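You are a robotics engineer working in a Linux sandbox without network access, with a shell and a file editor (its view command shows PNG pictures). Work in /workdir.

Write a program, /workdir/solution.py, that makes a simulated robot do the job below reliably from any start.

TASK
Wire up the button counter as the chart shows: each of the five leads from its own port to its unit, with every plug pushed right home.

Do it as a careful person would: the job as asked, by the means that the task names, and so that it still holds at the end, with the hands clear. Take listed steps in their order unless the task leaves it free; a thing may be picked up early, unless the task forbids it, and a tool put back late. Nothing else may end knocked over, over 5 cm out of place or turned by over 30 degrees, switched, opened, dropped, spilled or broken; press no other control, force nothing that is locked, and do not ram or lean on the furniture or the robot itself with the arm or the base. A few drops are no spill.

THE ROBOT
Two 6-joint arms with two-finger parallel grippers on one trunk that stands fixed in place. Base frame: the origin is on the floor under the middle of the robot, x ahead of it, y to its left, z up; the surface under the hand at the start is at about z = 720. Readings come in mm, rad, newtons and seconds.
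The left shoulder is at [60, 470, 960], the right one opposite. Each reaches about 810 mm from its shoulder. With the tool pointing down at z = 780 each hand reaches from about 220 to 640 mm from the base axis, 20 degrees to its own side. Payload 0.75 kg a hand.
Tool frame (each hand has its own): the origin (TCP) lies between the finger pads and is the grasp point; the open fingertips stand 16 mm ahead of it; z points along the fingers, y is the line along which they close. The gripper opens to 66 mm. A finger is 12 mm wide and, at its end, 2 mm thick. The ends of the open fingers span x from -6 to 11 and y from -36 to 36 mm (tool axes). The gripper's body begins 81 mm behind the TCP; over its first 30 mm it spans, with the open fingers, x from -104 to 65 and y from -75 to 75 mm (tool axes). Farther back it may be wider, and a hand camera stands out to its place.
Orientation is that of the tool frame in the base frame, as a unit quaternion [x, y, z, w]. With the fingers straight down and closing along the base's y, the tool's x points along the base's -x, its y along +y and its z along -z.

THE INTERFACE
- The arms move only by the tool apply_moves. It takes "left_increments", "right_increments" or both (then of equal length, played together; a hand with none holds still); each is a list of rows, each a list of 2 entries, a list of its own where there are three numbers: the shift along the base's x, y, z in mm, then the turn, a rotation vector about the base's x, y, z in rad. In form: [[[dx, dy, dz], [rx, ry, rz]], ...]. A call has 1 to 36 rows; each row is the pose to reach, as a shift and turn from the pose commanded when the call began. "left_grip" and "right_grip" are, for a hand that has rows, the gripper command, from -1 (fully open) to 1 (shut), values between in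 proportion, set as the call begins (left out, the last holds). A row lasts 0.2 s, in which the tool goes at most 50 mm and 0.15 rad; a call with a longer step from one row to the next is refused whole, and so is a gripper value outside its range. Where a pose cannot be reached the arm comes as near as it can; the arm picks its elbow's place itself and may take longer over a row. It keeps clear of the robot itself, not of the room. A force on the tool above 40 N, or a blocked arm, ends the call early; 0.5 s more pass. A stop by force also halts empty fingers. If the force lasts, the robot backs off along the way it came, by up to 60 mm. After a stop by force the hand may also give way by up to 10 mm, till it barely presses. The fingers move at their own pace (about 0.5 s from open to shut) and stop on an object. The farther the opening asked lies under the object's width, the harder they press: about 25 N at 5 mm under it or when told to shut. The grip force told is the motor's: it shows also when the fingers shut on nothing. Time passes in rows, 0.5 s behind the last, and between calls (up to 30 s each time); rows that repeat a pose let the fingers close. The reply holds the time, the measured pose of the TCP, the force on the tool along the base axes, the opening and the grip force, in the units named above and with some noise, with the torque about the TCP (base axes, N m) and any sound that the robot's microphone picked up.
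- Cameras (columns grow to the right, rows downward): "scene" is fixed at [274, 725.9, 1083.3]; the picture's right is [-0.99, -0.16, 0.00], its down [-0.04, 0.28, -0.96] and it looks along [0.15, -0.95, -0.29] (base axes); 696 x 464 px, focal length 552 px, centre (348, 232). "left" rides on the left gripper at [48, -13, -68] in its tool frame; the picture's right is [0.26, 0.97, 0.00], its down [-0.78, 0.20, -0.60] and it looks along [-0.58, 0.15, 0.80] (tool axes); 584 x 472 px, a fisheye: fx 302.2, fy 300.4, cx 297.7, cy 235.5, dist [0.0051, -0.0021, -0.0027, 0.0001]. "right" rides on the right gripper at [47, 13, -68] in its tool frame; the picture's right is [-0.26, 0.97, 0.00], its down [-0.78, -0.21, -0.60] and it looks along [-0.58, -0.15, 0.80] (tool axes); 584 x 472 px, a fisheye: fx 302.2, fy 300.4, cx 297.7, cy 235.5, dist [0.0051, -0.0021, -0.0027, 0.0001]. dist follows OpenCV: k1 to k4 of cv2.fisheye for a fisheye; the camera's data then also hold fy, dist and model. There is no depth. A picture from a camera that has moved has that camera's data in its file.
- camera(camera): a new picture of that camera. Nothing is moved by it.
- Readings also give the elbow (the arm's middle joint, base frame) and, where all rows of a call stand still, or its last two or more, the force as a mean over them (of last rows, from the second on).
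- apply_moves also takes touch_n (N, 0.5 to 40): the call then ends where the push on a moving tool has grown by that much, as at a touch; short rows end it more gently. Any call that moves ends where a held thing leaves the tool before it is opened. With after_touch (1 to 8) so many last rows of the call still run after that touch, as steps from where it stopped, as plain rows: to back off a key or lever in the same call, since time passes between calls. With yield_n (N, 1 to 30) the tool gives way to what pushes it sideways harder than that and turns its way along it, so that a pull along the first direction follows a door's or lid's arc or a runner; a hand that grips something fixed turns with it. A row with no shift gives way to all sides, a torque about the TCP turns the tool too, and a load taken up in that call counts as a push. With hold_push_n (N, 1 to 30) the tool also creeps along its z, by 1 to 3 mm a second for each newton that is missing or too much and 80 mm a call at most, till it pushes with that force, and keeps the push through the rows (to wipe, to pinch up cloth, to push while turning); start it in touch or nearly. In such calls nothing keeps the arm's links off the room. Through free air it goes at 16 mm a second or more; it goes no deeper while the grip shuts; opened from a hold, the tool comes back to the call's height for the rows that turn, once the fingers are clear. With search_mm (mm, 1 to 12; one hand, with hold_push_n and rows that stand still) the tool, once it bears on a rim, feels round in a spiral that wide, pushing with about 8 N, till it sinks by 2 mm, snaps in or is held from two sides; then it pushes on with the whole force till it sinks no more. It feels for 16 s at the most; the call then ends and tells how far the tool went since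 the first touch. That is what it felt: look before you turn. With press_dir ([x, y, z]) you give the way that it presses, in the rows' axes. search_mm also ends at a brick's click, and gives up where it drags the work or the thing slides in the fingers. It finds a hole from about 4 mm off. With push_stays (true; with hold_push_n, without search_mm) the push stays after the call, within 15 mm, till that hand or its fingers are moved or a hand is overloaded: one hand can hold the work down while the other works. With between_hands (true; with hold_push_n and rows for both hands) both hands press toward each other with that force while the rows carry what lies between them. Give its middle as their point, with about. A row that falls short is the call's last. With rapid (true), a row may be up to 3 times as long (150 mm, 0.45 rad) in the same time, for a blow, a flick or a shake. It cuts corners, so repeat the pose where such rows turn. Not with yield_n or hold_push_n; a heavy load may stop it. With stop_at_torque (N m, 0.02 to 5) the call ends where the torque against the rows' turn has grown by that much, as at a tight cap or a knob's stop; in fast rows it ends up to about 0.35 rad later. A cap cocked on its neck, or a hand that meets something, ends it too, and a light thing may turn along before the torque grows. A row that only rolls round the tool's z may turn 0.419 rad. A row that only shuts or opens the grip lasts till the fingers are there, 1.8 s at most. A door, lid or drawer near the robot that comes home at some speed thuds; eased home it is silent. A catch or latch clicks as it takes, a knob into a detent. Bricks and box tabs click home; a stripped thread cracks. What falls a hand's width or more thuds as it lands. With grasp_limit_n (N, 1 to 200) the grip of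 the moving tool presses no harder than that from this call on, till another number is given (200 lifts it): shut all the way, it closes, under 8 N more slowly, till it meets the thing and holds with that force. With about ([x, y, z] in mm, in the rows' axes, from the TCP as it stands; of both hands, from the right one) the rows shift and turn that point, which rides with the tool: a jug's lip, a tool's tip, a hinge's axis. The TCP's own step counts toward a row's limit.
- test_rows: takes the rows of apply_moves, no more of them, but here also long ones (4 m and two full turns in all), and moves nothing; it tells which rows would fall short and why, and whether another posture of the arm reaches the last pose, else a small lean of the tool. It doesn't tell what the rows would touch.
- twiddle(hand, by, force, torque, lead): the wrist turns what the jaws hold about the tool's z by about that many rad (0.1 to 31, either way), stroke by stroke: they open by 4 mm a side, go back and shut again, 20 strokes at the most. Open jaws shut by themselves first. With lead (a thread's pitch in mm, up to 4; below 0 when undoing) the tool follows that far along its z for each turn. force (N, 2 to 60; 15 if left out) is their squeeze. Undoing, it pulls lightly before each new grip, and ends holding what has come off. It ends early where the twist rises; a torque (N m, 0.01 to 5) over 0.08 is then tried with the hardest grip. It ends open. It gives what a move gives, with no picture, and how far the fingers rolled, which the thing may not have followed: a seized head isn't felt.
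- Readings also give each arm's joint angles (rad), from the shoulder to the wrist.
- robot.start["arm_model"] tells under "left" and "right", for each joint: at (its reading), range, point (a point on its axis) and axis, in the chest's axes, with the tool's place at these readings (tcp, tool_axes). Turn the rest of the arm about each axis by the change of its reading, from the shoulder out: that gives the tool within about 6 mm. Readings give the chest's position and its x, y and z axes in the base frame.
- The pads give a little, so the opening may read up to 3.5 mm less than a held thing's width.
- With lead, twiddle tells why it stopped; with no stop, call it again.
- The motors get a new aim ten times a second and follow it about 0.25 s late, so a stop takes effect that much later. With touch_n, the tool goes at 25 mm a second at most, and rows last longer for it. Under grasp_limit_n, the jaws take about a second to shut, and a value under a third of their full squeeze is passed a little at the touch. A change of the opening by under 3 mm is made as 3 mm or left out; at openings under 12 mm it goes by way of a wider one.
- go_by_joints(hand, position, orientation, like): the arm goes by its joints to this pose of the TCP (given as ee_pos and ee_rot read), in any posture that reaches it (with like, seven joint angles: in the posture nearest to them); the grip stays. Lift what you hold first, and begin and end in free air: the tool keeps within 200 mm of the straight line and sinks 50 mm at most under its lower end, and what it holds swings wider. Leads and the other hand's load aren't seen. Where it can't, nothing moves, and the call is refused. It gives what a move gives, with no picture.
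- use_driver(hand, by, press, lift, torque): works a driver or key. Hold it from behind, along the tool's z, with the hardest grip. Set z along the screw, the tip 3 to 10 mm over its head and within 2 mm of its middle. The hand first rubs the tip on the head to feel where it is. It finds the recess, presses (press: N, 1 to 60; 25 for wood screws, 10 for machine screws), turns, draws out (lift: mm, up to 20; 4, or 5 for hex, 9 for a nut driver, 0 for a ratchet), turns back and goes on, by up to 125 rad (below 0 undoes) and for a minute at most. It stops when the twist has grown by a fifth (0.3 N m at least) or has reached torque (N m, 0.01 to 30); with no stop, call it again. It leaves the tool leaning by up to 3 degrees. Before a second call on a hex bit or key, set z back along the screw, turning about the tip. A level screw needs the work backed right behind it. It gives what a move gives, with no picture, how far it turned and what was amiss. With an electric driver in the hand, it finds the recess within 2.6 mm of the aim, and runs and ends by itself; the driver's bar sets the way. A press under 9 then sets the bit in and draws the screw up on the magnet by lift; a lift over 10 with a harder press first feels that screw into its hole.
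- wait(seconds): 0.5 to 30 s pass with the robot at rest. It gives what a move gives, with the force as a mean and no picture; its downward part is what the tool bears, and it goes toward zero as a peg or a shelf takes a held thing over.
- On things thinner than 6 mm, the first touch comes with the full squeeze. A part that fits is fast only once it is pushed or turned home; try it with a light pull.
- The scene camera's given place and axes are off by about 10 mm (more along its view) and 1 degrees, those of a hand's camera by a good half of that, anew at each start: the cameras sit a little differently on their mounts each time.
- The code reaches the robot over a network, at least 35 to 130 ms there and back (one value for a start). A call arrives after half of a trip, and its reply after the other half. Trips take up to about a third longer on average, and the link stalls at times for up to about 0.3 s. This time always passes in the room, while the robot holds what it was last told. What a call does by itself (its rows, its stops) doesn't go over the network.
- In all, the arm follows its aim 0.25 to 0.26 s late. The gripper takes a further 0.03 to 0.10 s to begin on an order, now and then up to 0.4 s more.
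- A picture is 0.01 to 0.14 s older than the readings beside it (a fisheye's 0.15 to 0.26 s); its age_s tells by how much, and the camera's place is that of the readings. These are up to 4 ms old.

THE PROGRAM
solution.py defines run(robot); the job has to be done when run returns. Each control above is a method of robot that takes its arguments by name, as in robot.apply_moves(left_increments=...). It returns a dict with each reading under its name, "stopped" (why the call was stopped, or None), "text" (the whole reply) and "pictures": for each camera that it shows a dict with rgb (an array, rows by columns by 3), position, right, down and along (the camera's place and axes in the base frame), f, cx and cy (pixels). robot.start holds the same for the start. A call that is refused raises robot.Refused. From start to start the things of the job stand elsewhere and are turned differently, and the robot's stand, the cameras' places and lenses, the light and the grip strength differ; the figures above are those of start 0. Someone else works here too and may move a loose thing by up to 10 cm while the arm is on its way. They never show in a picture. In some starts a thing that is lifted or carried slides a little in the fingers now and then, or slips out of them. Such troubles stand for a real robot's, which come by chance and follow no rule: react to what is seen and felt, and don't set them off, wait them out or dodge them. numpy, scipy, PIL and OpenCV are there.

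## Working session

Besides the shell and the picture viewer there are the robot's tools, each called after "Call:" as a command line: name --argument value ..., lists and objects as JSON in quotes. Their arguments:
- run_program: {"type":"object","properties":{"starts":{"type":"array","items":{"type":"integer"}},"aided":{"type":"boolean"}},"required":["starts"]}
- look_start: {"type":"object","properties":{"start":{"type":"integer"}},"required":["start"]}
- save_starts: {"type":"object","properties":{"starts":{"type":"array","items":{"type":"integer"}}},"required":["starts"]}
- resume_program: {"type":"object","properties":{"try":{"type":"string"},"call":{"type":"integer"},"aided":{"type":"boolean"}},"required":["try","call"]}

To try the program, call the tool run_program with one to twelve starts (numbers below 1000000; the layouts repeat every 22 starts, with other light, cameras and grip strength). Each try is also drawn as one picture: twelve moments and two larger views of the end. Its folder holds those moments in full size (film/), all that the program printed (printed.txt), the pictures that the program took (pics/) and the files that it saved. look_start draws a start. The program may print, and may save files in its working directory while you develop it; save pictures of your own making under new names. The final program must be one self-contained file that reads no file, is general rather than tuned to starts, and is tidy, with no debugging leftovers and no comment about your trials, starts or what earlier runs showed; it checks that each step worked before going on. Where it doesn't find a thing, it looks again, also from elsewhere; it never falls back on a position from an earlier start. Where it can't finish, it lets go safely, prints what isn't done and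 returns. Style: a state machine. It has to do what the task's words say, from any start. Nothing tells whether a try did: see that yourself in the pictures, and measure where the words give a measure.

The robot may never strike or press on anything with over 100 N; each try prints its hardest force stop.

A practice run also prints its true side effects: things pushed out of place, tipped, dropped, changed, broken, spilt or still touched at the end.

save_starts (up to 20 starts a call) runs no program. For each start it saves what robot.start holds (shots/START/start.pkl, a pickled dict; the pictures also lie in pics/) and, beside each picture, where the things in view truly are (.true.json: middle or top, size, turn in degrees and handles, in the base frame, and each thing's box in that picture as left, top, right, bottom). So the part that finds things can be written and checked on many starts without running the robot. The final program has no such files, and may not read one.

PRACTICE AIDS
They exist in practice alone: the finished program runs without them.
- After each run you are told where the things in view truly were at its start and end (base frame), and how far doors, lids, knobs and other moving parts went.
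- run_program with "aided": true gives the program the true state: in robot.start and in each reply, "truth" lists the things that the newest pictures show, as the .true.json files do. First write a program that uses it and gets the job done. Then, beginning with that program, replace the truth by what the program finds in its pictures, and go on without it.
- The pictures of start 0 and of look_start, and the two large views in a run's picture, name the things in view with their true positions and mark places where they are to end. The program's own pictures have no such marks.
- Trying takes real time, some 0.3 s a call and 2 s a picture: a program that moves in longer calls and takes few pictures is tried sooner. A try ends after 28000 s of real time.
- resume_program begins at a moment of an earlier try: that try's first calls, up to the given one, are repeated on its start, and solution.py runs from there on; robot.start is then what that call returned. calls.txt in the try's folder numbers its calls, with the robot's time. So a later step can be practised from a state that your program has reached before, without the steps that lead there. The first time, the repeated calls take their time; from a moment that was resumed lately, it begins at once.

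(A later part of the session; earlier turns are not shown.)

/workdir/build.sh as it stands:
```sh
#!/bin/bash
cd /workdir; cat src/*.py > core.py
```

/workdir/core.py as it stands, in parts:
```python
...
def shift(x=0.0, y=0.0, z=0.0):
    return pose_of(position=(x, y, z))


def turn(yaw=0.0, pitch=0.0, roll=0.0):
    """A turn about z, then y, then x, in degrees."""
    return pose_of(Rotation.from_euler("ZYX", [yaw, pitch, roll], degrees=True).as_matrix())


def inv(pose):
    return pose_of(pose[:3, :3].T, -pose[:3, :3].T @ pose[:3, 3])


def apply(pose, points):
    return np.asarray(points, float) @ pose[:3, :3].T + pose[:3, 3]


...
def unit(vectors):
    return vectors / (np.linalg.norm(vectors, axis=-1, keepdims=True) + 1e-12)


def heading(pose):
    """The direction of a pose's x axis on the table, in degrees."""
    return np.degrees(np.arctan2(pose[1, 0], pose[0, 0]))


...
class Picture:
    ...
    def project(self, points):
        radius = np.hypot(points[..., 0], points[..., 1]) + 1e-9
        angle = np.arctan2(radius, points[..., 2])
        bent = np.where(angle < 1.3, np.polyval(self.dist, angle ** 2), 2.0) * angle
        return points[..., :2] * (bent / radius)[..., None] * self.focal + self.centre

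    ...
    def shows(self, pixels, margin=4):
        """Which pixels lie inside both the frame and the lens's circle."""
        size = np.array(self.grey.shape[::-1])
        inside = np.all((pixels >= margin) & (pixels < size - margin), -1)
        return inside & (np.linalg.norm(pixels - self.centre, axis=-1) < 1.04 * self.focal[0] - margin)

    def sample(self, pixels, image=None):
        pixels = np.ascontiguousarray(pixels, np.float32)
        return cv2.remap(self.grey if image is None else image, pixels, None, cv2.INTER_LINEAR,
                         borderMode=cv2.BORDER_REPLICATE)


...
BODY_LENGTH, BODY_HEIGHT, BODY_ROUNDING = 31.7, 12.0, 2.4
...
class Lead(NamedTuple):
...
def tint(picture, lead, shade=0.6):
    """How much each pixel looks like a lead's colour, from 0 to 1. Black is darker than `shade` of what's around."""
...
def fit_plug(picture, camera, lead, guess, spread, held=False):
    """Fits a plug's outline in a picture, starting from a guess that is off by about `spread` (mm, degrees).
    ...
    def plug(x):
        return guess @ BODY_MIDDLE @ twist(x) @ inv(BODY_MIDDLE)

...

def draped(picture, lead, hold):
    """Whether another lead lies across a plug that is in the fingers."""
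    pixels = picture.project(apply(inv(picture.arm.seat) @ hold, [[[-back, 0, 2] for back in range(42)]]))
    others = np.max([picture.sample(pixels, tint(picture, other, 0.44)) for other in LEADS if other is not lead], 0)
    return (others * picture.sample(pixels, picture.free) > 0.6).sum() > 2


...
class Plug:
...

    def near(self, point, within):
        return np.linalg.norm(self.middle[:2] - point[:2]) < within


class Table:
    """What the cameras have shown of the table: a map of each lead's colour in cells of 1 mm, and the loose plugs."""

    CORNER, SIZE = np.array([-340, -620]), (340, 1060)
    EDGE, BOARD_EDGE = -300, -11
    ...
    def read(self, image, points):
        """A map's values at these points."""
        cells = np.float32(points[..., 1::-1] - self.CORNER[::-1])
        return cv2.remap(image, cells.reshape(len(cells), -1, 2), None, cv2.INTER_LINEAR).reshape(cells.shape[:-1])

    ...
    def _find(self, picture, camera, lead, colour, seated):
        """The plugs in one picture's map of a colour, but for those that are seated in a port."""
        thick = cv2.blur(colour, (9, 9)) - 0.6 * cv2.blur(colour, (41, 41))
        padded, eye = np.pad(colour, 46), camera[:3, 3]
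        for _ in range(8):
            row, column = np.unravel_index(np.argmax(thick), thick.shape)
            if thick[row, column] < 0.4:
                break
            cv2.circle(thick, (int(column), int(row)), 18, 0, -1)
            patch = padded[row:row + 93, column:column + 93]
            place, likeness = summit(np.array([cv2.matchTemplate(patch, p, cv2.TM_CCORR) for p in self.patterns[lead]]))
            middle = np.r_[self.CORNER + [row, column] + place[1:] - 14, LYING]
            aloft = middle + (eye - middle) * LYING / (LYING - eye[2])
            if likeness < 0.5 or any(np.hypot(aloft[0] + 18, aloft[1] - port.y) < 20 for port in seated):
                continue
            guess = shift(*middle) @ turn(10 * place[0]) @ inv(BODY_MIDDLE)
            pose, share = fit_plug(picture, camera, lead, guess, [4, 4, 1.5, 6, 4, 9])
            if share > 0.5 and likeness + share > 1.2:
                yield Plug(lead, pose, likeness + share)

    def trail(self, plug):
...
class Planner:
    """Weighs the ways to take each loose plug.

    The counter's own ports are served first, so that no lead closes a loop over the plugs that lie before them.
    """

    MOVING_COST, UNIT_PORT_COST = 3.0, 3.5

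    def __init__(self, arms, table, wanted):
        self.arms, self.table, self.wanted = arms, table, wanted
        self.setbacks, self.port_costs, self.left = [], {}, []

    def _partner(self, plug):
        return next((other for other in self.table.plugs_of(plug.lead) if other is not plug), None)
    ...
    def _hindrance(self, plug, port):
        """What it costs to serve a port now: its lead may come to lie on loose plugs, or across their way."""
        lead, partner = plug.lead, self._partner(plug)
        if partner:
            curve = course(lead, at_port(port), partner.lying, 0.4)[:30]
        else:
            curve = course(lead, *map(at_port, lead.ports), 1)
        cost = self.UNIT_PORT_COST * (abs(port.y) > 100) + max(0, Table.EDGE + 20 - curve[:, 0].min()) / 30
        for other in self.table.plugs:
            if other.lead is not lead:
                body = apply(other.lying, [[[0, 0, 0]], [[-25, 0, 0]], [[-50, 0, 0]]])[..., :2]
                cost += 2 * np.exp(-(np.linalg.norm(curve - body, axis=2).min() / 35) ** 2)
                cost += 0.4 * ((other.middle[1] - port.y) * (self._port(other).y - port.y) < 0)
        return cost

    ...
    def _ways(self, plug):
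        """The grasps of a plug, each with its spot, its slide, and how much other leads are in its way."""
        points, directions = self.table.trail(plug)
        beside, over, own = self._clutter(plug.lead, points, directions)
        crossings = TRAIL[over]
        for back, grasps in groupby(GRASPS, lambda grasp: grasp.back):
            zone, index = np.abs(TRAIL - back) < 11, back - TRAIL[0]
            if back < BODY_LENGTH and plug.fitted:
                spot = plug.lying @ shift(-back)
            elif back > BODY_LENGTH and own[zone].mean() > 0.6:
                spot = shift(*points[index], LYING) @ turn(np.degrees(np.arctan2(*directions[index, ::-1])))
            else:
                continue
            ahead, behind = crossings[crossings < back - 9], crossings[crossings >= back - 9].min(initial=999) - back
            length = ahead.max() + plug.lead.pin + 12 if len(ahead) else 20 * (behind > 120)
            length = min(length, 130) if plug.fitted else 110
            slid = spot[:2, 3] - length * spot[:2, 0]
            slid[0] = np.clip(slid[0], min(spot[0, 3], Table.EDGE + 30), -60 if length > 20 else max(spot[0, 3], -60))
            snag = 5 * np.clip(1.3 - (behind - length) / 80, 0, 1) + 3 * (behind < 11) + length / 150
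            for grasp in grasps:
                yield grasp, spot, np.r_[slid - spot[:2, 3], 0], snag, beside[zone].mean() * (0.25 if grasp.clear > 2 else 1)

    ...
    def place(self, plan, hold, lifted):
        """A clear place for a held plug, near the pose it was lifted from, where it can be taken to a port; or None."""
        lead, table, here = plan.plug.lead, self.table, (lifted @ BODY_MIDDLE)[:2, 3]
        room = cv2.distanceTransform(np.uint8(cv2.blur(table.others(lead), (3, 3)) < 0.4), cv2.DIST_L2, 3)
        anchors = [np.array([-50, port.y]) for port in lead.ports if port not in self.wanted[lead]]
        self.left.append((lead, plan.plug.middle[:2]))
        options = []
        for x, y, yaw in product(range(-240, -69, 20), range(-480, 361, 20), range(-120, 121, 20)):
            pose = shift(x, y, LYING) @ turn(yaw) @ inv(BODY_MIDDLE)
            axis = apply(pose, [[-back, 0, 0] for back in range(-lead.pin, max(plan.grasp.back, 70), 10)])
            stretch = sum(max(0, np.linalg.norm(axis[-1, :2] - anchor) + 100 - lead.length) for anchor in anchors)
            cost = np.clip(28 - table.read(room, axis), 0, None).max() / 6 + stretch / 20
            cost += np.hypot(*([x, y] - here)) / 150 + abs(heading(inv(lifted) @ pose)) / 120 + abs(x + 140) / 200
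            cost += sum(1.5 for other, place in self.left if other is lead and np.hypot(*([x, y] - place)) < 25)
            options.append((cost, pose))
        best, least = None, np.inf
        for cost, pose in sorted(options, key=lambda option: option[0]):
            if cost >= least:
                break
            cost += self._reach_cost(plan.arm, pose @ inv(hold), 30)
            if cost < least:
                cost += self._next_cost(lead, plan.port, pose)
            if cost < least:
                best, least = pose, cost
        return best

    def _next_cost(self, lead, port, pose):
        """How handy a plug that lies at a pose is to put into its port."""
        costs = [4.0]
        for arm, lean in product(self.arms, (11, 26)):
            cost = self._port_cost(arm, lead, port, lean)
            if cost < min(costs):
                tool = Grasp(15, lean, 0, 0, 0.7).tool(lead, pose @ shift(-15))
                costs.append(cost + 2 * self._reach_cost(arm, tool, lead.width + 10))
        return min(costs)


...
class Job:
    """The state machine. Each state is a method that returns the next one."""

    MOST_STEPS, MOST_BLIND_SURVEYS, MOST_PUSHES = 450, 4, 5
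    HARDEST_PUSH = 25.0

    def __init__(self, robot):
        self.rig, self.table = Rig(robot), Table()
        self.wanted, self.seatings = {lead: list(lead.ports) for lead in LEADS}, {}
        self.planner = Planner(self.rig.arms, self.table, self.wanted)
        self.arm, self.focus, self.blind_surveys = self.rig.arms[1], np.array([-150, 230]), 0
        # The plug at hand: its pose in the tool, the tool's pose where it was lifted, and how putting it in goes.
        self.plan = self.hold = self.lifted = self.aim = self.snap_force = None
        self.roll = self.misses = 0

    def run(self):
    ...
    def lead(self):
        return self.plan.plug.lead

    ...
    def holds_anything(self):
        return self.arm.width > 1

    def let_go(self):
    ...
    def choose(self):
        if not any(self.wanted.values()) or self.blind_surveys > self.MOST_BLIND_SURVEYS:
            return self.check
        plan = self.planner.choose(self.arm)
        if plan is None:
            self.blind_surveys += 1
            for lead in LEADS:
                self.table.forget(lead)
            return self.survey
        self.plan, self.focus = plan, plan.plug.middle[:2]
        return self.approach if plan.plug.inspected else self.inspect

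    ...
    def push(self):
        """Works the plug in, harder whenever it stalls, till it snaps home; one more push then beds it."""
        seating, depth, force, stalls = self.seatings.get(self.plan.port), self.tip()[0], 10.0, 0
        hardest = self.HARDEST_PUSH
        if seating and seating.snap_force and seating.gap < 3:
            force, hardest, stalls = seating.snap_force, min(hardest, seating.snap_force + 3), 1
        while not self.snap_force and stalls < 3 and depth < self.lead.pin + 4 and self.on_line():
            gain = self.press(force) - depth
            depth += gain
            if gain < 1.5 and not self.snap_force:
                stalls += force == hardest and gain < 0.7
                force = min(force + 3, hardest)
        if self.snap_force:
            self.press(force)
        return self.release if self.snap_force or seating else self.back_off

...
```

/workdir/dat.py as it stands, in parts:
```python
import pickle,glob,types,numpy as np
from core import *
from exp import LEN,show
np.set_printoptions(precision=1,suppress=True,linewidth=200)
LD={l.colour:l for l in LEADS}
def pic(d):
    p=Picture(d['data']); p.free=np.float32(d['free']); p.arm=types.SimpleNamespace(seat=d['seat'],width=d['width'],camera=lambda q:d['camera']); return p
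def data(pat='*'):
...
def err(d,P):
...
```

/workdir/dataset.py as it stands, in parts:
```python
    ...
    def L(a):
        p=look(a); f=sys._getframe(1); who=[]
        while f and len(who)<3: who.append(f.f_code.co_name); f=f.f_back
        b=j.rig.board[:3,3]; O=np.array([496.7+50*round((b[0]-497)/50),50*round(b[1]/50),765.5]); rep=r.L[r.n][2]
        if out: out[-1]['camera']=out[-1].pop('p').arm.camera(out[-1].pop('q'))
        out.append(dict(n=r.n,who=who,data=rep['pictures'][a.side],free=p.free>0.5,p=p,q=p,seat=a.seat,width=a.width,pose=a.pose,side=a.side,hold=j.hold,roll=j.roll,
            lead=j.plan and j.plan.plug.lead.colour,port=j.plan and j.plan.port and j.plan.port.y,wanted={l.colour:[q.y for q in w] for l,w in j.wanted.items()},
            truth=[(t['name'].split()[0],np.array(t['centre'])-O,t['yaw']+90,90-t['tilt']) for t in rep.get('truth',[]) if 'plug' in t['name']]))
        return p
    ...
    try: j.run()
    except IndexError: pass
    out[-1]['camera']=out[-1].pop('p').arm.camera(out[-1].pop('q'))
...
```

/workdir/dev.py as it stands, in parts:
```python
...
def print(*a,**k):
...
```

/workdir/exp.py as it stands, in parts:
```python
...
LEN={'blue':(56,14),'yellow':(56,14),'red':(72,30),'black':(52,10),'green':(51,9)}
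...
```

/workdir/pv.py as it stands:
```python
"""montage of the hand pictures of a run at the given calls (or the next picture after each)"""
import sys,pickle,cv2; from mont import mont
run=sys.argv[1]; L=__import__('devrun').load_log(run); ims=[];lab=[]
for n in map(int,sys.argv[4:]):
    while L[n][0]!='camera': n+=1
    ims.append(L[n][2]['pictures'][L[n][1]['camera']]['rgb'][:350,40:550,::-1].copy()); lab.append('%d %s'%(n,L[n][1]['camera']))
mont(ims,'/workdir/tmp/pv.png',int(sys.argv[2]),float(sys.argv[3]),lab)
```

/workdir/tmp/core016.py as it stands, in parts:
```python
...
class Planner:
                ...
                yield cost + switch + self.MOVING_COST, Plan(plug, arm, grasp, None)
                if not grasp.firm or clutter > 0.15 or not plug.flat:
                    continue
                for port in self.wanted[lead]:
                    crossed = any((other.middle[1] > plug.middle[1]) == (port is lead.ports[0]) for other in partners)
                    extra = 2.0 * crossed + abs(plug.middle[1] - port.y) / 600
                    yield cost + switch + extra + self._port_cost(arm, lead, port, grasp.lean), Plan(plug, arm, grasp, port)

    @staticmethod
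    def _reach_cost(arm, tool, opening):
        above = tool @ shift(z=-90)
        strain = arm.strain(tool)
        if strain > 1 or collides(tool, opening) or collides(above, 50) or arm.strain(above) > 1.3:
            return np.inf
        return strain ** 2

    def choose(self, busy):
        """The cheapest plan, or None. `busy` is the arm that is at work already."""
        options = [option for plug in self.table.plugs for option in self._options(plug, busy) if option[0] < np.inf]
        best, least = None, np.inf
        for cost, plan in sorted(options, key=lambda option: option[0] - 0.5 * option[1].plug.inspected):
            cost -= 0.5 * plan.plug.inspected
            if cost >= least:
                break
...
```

```bash
cd /workdir && grep -n -E "survey|choose" runs/025_start10/log.txt | grep -o -E "^[0-9]+: *[0-9]+ |red\([^)]*\)\S*" | paste -s | fold -w 220 | head -12; python3 pv.py 025_start10 4 0.75 486 494 498 509 520 527 531 536 548 552 554 570
```

```text
1:   0 	2:  38 	red(-260,341,97)	red(-219,-181,-98)	3:  45 	4:  45 	5:  47 	22:  75 	23:  80 	red(-260,341,97)	red(-219,-181,-98)	24:  83 	25:  83 	26:  86 	45: 
111 	46: 116 	red(-218,-181,-98)	red(-260,341,97)	47: 118 	48: 118 	49: 120 	67: 146 	68: 151 	red(-276,373,96)	69: 156 	70: 156 	71: 159 
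	78: 172 	79: 178 	red(-276,373,96)	80: 180 	81: 180 	82: 182 	83: 182 	84: 184 	91: 197 	92: 203 	red(-276,373,96)	93: 205 	111:
 231 	112: 236 	red(-276,373,96)	113: 238 	114: 238 	115: 240 	132: 262 	133: 267 	red(-276,373,96)	134: 267 	135: 267 	136: 269 	154: 298 	155:
 303 	red(-276,373,96)	156: 303 	157: 303 	158: 305 	red(-276,373,96)	159: 305 	160: 305 	161: 307 	162: 307 	163: 310 	180: 332 	181: 337 	red(
-276,373,96)!	182: 337 	183: 337 	184: 340 	189: 352 	190: 358 	red(-276,373,96)!	191: 364 	192: 364 	193: 366 	198: 377 	199: 383 	red(-276,373,96)!
	200: 389 	219: 413 	220: 418 	red(-276,373,96)!	221: 420 	222: 420 	223: 422 	229: 434 	230: 440 	red(-276,373,96)!	231: 440 	236: 452 	237:
 458 	red(-276,373,96)!	238: 458 	258: 483 	259: 488 	red(-276,373,96)!	260: 488 	261: 488 	262: 491 	red(-274,224,88)	263: 493 	264: 493 	265: 496 
	268: 501 	269: 507 	red(-274,224,88)?	270: 507 	271: 507 	272: 509 	277: 522 	278: 528 	red(-288,220,109)	279: 533 	280: 533 	281: 536 	284:
 541 	285: 547 	red(-288,220,109)?	286: 547 	287: 547 	288: 549 	289: 549 	red(-288,218,100)	290: 552 	291: 552 	292: 554 	295: 557 	296: 563 	red(
-289,219,99)!	297: 563 	298: 563 	299: 565 	red(-282,-40,168)?!	300: 578 	301: 578 	302: 580 	305: 585 	306: 591 	red(-282,-40,168)?!	307: 591 	308: 591 
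	309: 593 	314: 605 	315: 611 	red(-287,31,134)?!	316: 625 	317: 625 	red(-281,37,175)?!	318: 639 	319: 639 	320: 641 	323: 646 	324: 652 	red(
```

View /workdir/tmp/pv.png

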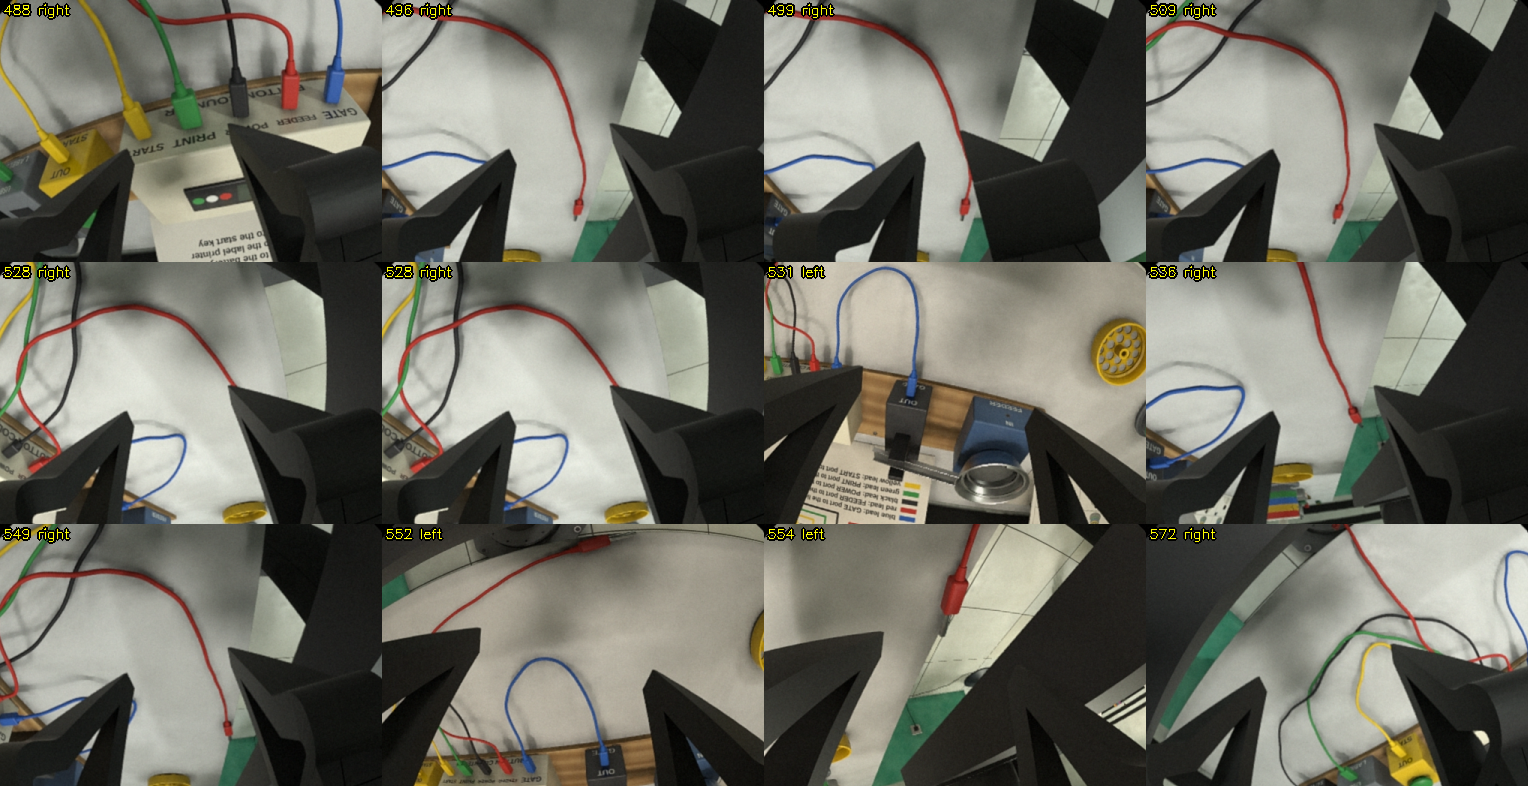

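View /workdir/runs/025_start10/film.png

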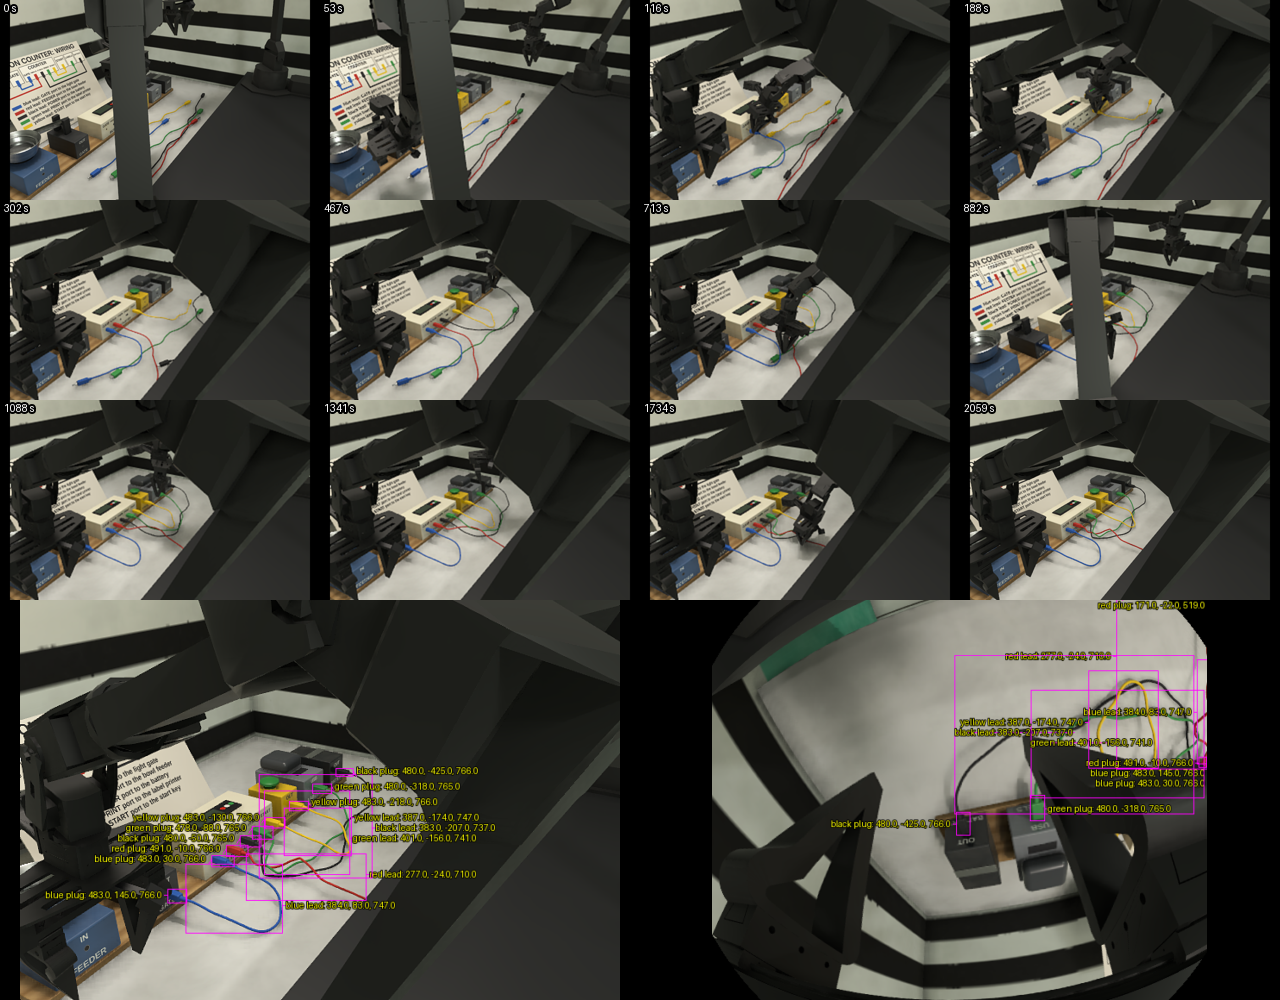

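```bash
cd /workdir && grep -n -E "^ *(29[0-9]|3[0-2][0-9]) " runs/025_start2/log.txt | cut -c1-220; python3 pv.py 025_start2 4 0.75 303 306 309 317 320 323 440 447; cp tmp/pv.png tmp/pv2.png; grep -n -A22 "^ 472 choose" runs/025_start0/log.txt | cut -c1-200; python3 pv.py 025_start0 4 0.75 395 399 408 420 425 428 473 490
```

```text
154: 292 push     -> release 
156: 295 release  -> survey 
157: 300 survey   -> choose blu(-62,339,78) red(-169,396,48) bla(-262,129,97) gre(-125,138,73)
158: 306 choose   -> inspect black [-264, 145, -40, 98, 1, 0] 1.96 right (15, 26, 0, 0, 0.7) POWER direct slide [  3. -20.] err [0.5, 0.1, -0.4, -1.2, 0.6]
159: 306 inspect  -> choose 
160: 308 choose   -> approach black [-260, 113, -39, -82, -1, 1] 1.68 right (11, 11, 10, 0, 0.7) POWER direct slide [-3. 20.] err [0.1, -0.3, 0.4, 179.2, -0.9]
161: 308 approach -> grasp 
163: 311 grasp    -> lift w 12.0/24 err [   0.7   -0.8   -0.9 -179.7    1. ] roll 0 pads [-15.    0.   -0.1]
164: 315 lift     -> present 
166: 319 present  -> line_up w 12.0/23 err [ -1.   -0.2  -0.2 179.7   3.2] roll 0 pads [-12.7   0.5  -0.9]
169: 321 line_up  -> enter 
287: 472 choose   -> check 
288-      gap label printer 3.4 -5.7 true [ 3.2 -2.1  0.5  6.   2. ]
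289- 472 check    -> reseat 
290-      shut 16.1 25.1
291- 474 reseat   -> push 
292-      F 10w [7.  0.5 0.2] err [ 1.2  1.4  0.7 -1.   2.1] [-18.9  -1.    2.5]  
293-      F 13w [9.1 0.5 0.4] err [ 1.3  0.5  0.8 -0.4  2.7] [-18.2   0.9  -0.5]  
294-      F 13w [9.8 0.8 0.3] err [ 1.   0.8  0.8 -0.2  1.9] [-21.   -1.6   1.5]  
295-      F 16w [10.1  0.9  0.2] err [1.3 0.8 0.7 0.  1.9] [-27.1  -1.9   2.6]  
296-      F 19w [10.3  0.9  0.3] err [1.5 0.8 0.8 0.  2. ] [-30.   -1.3   1.5]  
297-      F 22w [10.6  0.8  0.3] err [1.8 0.7 0.8 0.  2. ] [-35.3  -1.6   2.9]  
298-      F 25w [11.   0.8  0.5] err [ 2.2  0.7 -0.   0.   1. ] [-35.4  -1.1   4.4]  
299-      F 25w [11.6  0.9  1. ] err [ 2.8  0.8  0.5  0.  -0.1] [-34.3  -0.8   4.2]  
300-      call 488 miss 2.0 [ -18.6 -267.3   13.7] [-1.7  0.6  5.1]  stopped in row 3 (right hand): the force on the tool passed its limit at 40 N (t 
301-      F 25w [11.3  0.8  1.3] err [ 2.5  0.7  0.8  0.2 -0. ] [-1.7  0.6  5.1]   the force on the tool passed 
302- 479 push     -> release 
303-      call 491 miss 11.6 [ -27.9 -266.4   80.9] [ 5.1  1.4 -2.3]   
304-      gap label printer -0.1 0.4 true [ 0.2 -0.1 -0.5  0.   0. ]
305- 488 release  -> survey 
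306- 493 survey   -> choose 
307- 493 choose   -> check 
308-      gap start key -0.0 -0.8 true [-0.3 -0.1 -0.5  1.   0. ]
309-      gap START -0.5 -0.8 true [-0.3  0.  -0.5  1.   0. ]
```

View /workdir/tmp/pv2.png

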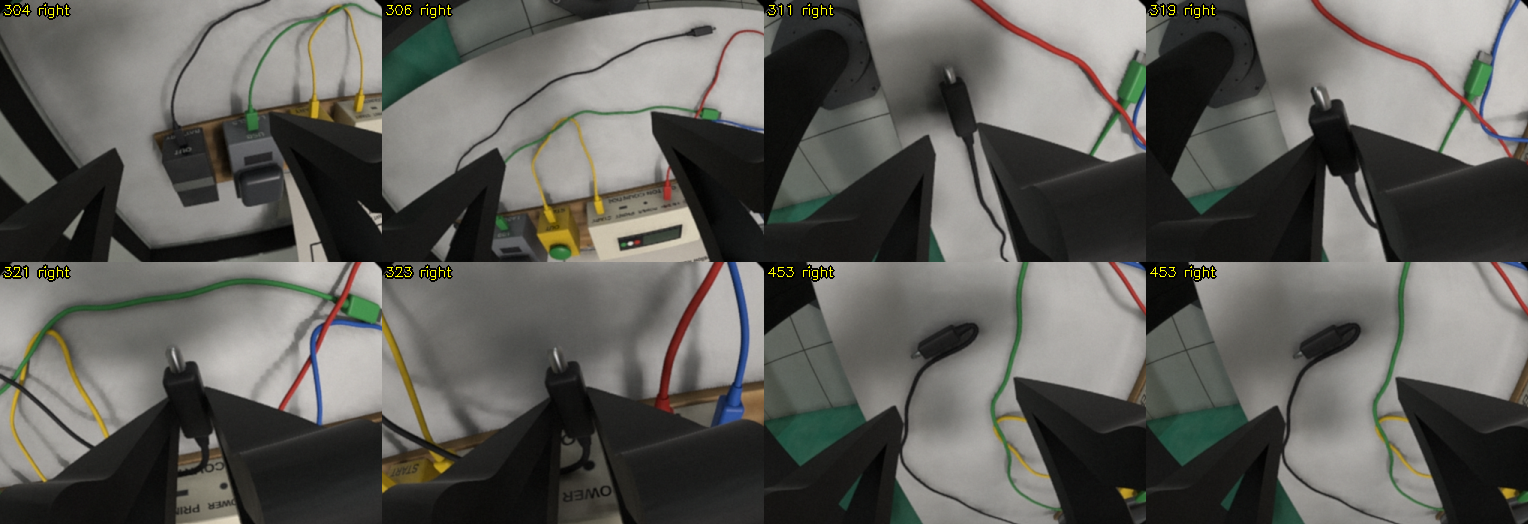

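View /workdir/tmp/pv.png

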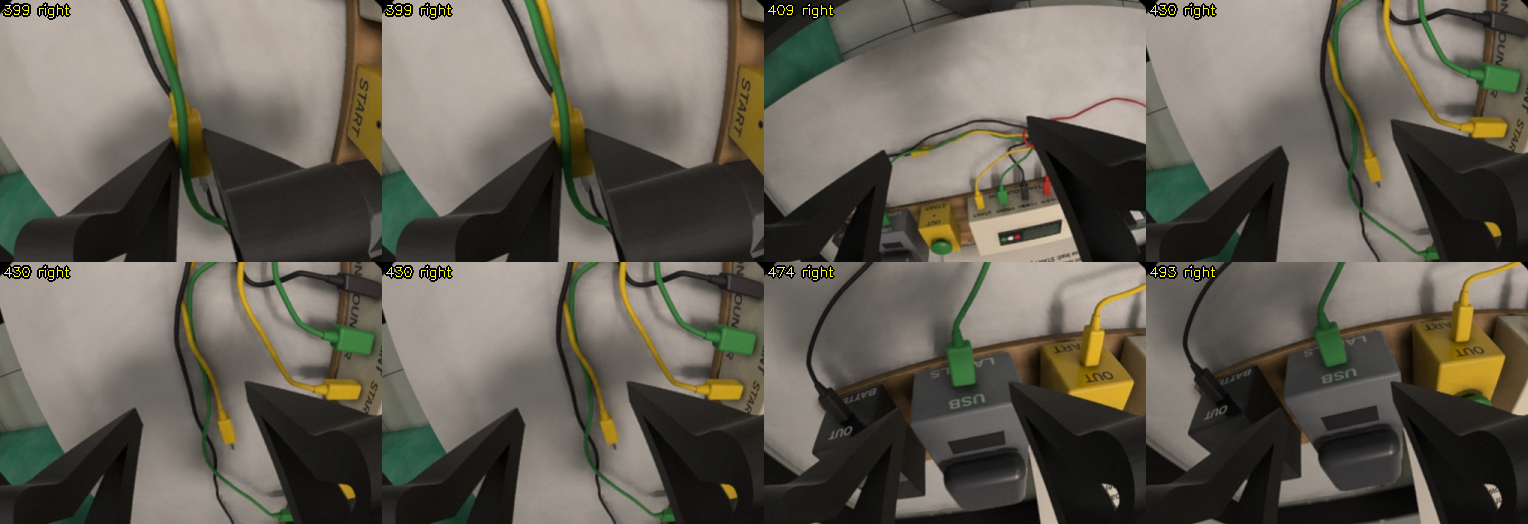

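```bash
cd /workdir && sed -n '/^ 549 survey/,/^ 565 survey/p' runs/025_start10/log.txt | cut -c1-220; sed -i 's/port=j.plan and j.plan.port and j.plan.port.y,/port=j.plan and j.plan.port and j.plan.port.y,plug=j.plan and j.plan.plug.pose,grasp=j.plan and hasattr(j.plan,"grasp") and tuple(j.plan.grasp),/' dataset.py; df -h /workdir | tail -1; du -sh runs tmp; (python3 dataset.py 025_start0 025_start2 025_start7 > tmp/d1.txt 2>&1 & python3 dataset.py 025_start1 025_start6 025_start10 > tmp/d2.txt 2>&1; wait); cat tmp/d1.txt tmp/d2.txt | cut -c1-200
```

```text
 549 survey   -> choose red(-288,218,100)
 552 choose   -> inspect red [-292, 234, -39, 101, 0, -1] 1.79 left (5, 26, 28, 0, 0.7) bowl feeder move slide [  4. -20.] err [0.9, -1.8, 0.2, 0.9, -0.1]
 552 inspect  -> choose 
 554 choose   -> approach red [-292, 235, -40, 100, 0, 1] 1.92 left (15, 18, 28, 0, 0.7) bowl feeder move slide [  3. -20.] err [0.5, -1.1, -0.4, -0.2, 0.2]
 554 approach -> grasp 
      shut 0.0 21.5
 557 grasp    -> survey 
 563 survey   -> choose red(-289,219,99)!
 563 choose   -> inspect red [-292, 235, -40, 100, 0, 1] 1.92 left (15, 26, 28, 0, 0.7) bowl feeder move slide [  3. -20.] err [41.5, 207.9, 187.6, -98.2, -71.8]
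 563 inspect  -> survey 
 565 survey   -> choose red(-282,-40,168)?!
/dev/vda        252G  6.6G   75G   9% /
3.4G	runs
1.7G	tmp
Traceback (most recent call last):
  File "/workdir/dataset.py", line 17, in <module>
    try: j.run()
         ~~~~~^^
  File "/workdir/cores/core_025.py", line 1224, in run
    state = state()
  File "/workdir/cores/core_025.py", line 1542, in put_back
    return self.survey if self.holds_anything() and self.lay(self.lifted) else self.recover
                                                    ~~~~~~~~^^^^^^^^^^^^^
  File "/workdir/cores/core_025.py", line 1276, in lay
    if not arm.travel(shift(z=25) @ tool, height=40) and self.holds_anything():
           ~~~~~~~~~~^^^^^^^^^^^^^^^^^^^^^^^^^^^^^^^
  File "/workdir/cores/core_025.py", line 492, in travel
    if self.move(*way, pose, pace=42, **options) and not self.reached(pose):
       ~~~~~~~~~^^^^^^^^^^^^^^^^^^^^^^^^^^^^^^^^
  File "/workdir/cores/core_025.py", line 482, in move
    done = all(self._run(*states[i:i + 36].swapaxes(0, 1), **options) for i in range(0, len(states), 36))
  File "/workdir/cores/core_025.py", line 482, in <genexpr>
    done = all(self._run(*states[i:i + 36].swapaxes(0, 1), **options) for i in range(0, len(states), 36))
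               ~~~~~~~~~^^^^^^^^^^^^^^^^^^^^^^^^^^^^^^^^^^^^^^^^^^^^^
  File "/workdir/cores/core_025.py", line 442, in _run
    self._read(self.rig.robot.apply_moves(**{self.side + "_increments": rows}, **options))
               ~~~~~~~~~~~~~~~~~~~~~~~~~~^^^^^^^^^^^^^^^^^^^^^^^^^^^^^^^^^^^^^^^^^^^^^^^^
  File "/workdir/devrun.py", line 32, in call
    s.n+=1; assert s.L[s.n][0]==name,(s.n,name,s.L[s.n][0]); return s.L[s.n][2]
                   ^^^^^^^^^^^^^^^^^
AssertionError: (399, 'apply_moves', 'camera')
All five leads are plugged in.
025_start1 100
All five leads are plugged in.
025_start6 98
Not pushed home: red lead at bowl feeder
025_start10 354
```

```bash
cd /workdir && sed -i 's/except IndexError: pass/except (IndexError,AssertionError): pass/' dataset.py && (python3 dataset.py 025_start0 025_start7 > tmp/d1.txt 2>&1 & python3 dataset.py 025_start2 > tmp/d2.txt 2>&1; wait); cat tmp/d1.txt tmp/d2.txt | cut -c1-200
cat > tends.py <<'E'
from dat import *
import collections
R=collections.defaultdict(list)
def stat(p,cam,l,P):
    v=inv(cam)@P
    px=p.project(apply(v,[[[-BODY_LENGTH-x,0,1] for x in range(3,13)],[[x,0,1] for x in range(3,13)]]))
    if not (p.shows(px).all() and p.sample(px,p.free).min()>.5): return None
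    if l.hue: a,b=p.sample(px,tint(p,l)).mean(1); return a-b
    a,b=p.sample(px).mean(1); return (b-a)/(a+b)*2
for d in data('02[45]*'):
    if d['who'][0] not in('look_at_table','approach','grasp'): continue
    p=pic(d); cam=d['camera']
    for c,m,yaw,pitch in d['truth']:
        if m[2]>-34 or m[2]<-45: continue
        l=LD[c]; L,pin=LEN[c]; G=shift(*m)@turn(yaw)@shift(L/2-pin)
        r=m-cam[:3,3]
        if np.hypot(*r[:2])>-1.5*r[2] or stat(p,cam,l,G) is None: continue
        if c!='black' and len(R[c])>150: continue
        P,s=fit_plug(p,cam,l,G,[4,4,1.5,6,4,9])
        if s<.5: continue
        x=stat(p,cam,l,P)
        if x is None: continue
        R[c].append(x)
        if x<0.15: print(d['run'],d['n'],c,m,'%.2f %.2f'%(s,x),int(np.linalg.norm(r)))
for c in R: print(c,len(R[c]),np.percentile(R[c],[0,2,10,50,90]).round(2).tolist())
E
time python3 tends.py | tail -40
```

```text
025_start0 90
All five leads are plugged in.
025_start7 118
025_start2 87
024_start0 280 blue [-89.7 -87.  -36.5] 0.70 -0.57 446
024_start0 323 blue [ -93.7 -103.   -39.5] 0.66 -1.00 338
024_start0 325 blue [ -93.7 -103.   -39.5] 0.73 -1.00 186
024_start0 328 blue [ -93.7 -103.   -39.5] 0.59 -1.00 135
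024_start0 339 blue [-154.7  -45.   -37.5] 0.77 -0.92 204
024_start0 341 blue [-154.7  -45.   -37.5] 0.71 -0.76 186
024_start0 344 blue [-154.7  -45.   -37.5] 0.68 -0.65 132
024_start0 452 yellow [-24.7  81.  -39.5] 0.54 0.06 339
024_start0 482 yellow [-24.7  81.  -39.5] 0.63 0.00 335
024_start0 546 yellow [-24.7  81.  -39.5] 0.52 0.15 341
024_start0 576 yellow [-24.7  81.  -39.5] 0.52 0.00 335
024_start1 156 yellow [-85.7  88.  -39.5] 0.85 0.13 187
024_start1 307 blue [-62.7 -83.  -39.5] 0.72 0.01 144
024_start1 326 blue [-67.7 -54.  -38.5] 0.52 0.00 191
024_start1 330 blue [-67.7 -54.  -38.5] 0.78 0.00 194
024_start1 334 blue [-67.7 -54.  -38.5] 0.76 0.00 187
024_start1 338 blue [-67.7 -54.  -38.5] 0.69 -0.05 189
024_start1 342 blue [-67.7 -54.  -38.5] 0.80 0.01 183
024_start1 555 blue [-63.7 -35.  -37.5] 0.59 -0.08 192
024_start1 559 blue [-63.7 -35.  -37.5] 0.54 -0.22 189
024_start1 563 blue [-63.7 -35.  -37.5] 0.59 0.07 190
024_start1 566 blue [-63.7 -35.  -37.5] 0.69 -0.27 144
024_start2 262 red [-144.7 -134.   -39.5] 0.74 -0.08 498
024_start4 302 green [-139.7  131.   -39.5] 0.69 -0.01 365
024_start7 251 red [-143.7 -116.   -39.5] 0.80 -0.15 188
024_start7 275 green [-129.7 -262.   -37.5] 0.50 -0.40 383
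025_start0 317 yellow [-134.7 -163.   -39.5] 0.69 -0.20 197
red 151 [-0.15, 0.29, 0.77, 0.97, 1.0]
green 151 [-0.4, 0.28, 0.71, 0.92, 1.0]
blue 151 [-1.0, -0.92, 0.01, 0.93, 1.0]
black 249 [0.38, 0.46, 0.66, 0.94, 1.15]
yellow 143 [-0.2, 0.05, 0.57, 0.87, 1.0]
real	0m56.469s
user	0m51.061s
sys	0m4.374s
```

```bash
cd /workdir && python3 - <<'E'
def sub(f,a,b):
    s=open(f).read(); assert s.count(a)==1,(f,a,s.count(a)); open(f,'w').write(s.replace(a,b))
D,P,J='src/d_plugs.py','src/e_plan.py','src/f_job.py'
sub(D,'''def draped(picture''','''def end_for_end(picture, camera, pose):
    """Whether a black plug lies the other way round than a pose says: its pin is brighter than its boot."""
    ends = [[[x, 0, 1] for x in range(3, 13)], [[-BODY_LENGTH - x, 0, 1] for x in range(3, 13)]]
    pin, boot = picture.sample(picture.project(apply(inv(camera) @ pose, ends))).mean(1)
    return pin < boot


def draped(picture''')
sub(D,'''            pose, share = fit_plug(picture, camera, lead, guess, [4, 4, 1.5, 6, 4, 9])
''','''            pose, share = fit_plug(picture, camera, lead, guess, [4, 4, 1.5, 6, 4, 9])
            if not lead.hue and end_for_end(picture, camera, pose):
                pose, share = fit_plug(picture, camera, lead, pose @ shift(-BODY_LENGTH) @ turn(180), [4, 4, 1.5, 6, 4, 9])
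''')
sub(D,'''    def near(self, point, within):
        return np.linalg.norm(self.middle[:2] - point[:2]) < within
''','''    def near(self, point, within):
        return np.linalg.norm(self.middle[:2] - point[:2]) < within

    @property
    def peril(self):
        """0 for a plug that lies well away from the table's near edge, 1 or more for one that may be pushed over it."""
        return np.clip((Table.EDGE + 72 - self.middle[0]) / 25, 0, 1.5)
''')
sub(P,'''    The counter's own ports are served first, so that no lead closes a loop over the plugs that lie before them.
''','''    The counter's own ports are served first, so that no lead closes a loop over the plugs that lie before them.
    A plug near the table's edge is taken before its lead's other end, whose move could push it over.
''')
sub(P,'''        cost = self.UNIT_PORT_COST * (abs(port.y) > 100) + max(0, Table.EDGE + 20 - curve[:, 0].min()) / 30
''','''        cost = self.UNIT_PORT_COST * (abs(port.y) > 100) + max(0, Table.EDGE + 20 - curve[:, 0].min()) / 30
        cost += (4 * partner.peril if partner else 0) - 3 * plug.peril
''')
sub(P,'''            for grasp in grasps:
                yield grasp''','''            snag += max(0, Table.EDGE + 22 - spot[0, 3]) / 2
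            for grasp in grasps:
                yield grasp''')
sub(P,'''            cost += np.hypot(*([x, y] - here)) / 150 + abs(heading(inv(lifted) @ pose)) / 120 + abs(x + 140) / 200
''','''            cost += np.hypot(*([x, y] - here)) / 150 + abs(heading(inv(lifted) @ pose)) / 120 + abs(x + 140) / 200
            cost += trailing * self._drag_cost(plan, pose)
''')
sub(P,'''        self.left.append((lead, plan.plug.middle[:2]))
        options = []
''','''        self.left.append((lead, plan.plug.middle[:2]))
        options, trailing = [], np.clip((plan.grasp.back - 60) / 50, 0, 1)
''')
sub(P,'''    def _next_cost(''','''    @staticmethod
    def _drag_cost(plan, pose):
        """A plug that is held far back on its cable only trails: how far a pose is from one it can be drawn to."""
        hand, back = apply(pose, [-plan.grasp.back, 0, 0]), plan.grasp.back
        pull = plan.plug.middle - hand
        return (np.linalg.norm(hand + back * unit(pull) - pose[:3, 3]) + 2 * max(0, back - np.linalg.norm(pull))) / 25

    def _next_cost(''')
sub(J,"return self.arm.width > 1\n","return self.arm.width > 0.35\n")
sub(J,'''    MOST_STEPS, MOST_BLIND_SURVEYS, MOST_PUSHES = 450, 4, 5
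''','''    MOST_STEPS, MOST_CHOICES, MOST_BLIND_SURVEYS, MOST_PUSHES = 600, 110, 4, 5
''')
sub(J,"        self.roll = self.misses = 0\n","        self.roll = self.misses = self.choices = 0\n")
sub(J,'''        if not any(self.wanted.values()) or self.blind_surveys > self.MOST_BLIND_SURVEYS:
''','''        self.choices += 1
        patient = self.choices <= self.MOST_CHOICES and self.blind_surveys <= self.MOST_BLIND_SURVEYS
        if not (patient and any(self.wanted.values())):
''')
sub(J,'''        if seating and seating.snap_force and seating.gap < 3:
            force, hardest, stalls = seating.snap_force, min(hardest, seating.snap_force + 3), 1
''','''        if seating and seating.snap_force and seating.gap < 5:
            force, stalls = seating.snap_force, 1
            hardest = min(hardest, force + (3 if seating.gap < 2 else 6))
''')
E
./build.sh && python3 -c "import core" && cp core.py cores/core_026.py && awk 'length>120' core.py | cut -c1-60
```

```text
    "B": (105, [[20, 8, 20, 92, 65, 92, 80, 84, 82, 66, 62, 
    "G": (113, [[90, 74, 78, 88, 56, 93, 32, 87, 19, 68, 16,
    "O": (113, [[56, 93, 32, 87, 19, 68, 16, 50, 19, 32, 32,
    "S": (97, [[78, 77, 68, 90, 48, 94, 27, 89, 18, 74, 26, 
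                pose, share = fit_plug(picture, camera, lead
        """Shifts and turns a pose onto the stretch of a lea
                yield grasp, spot, np.r_[slid - spot[:2, 3],
```

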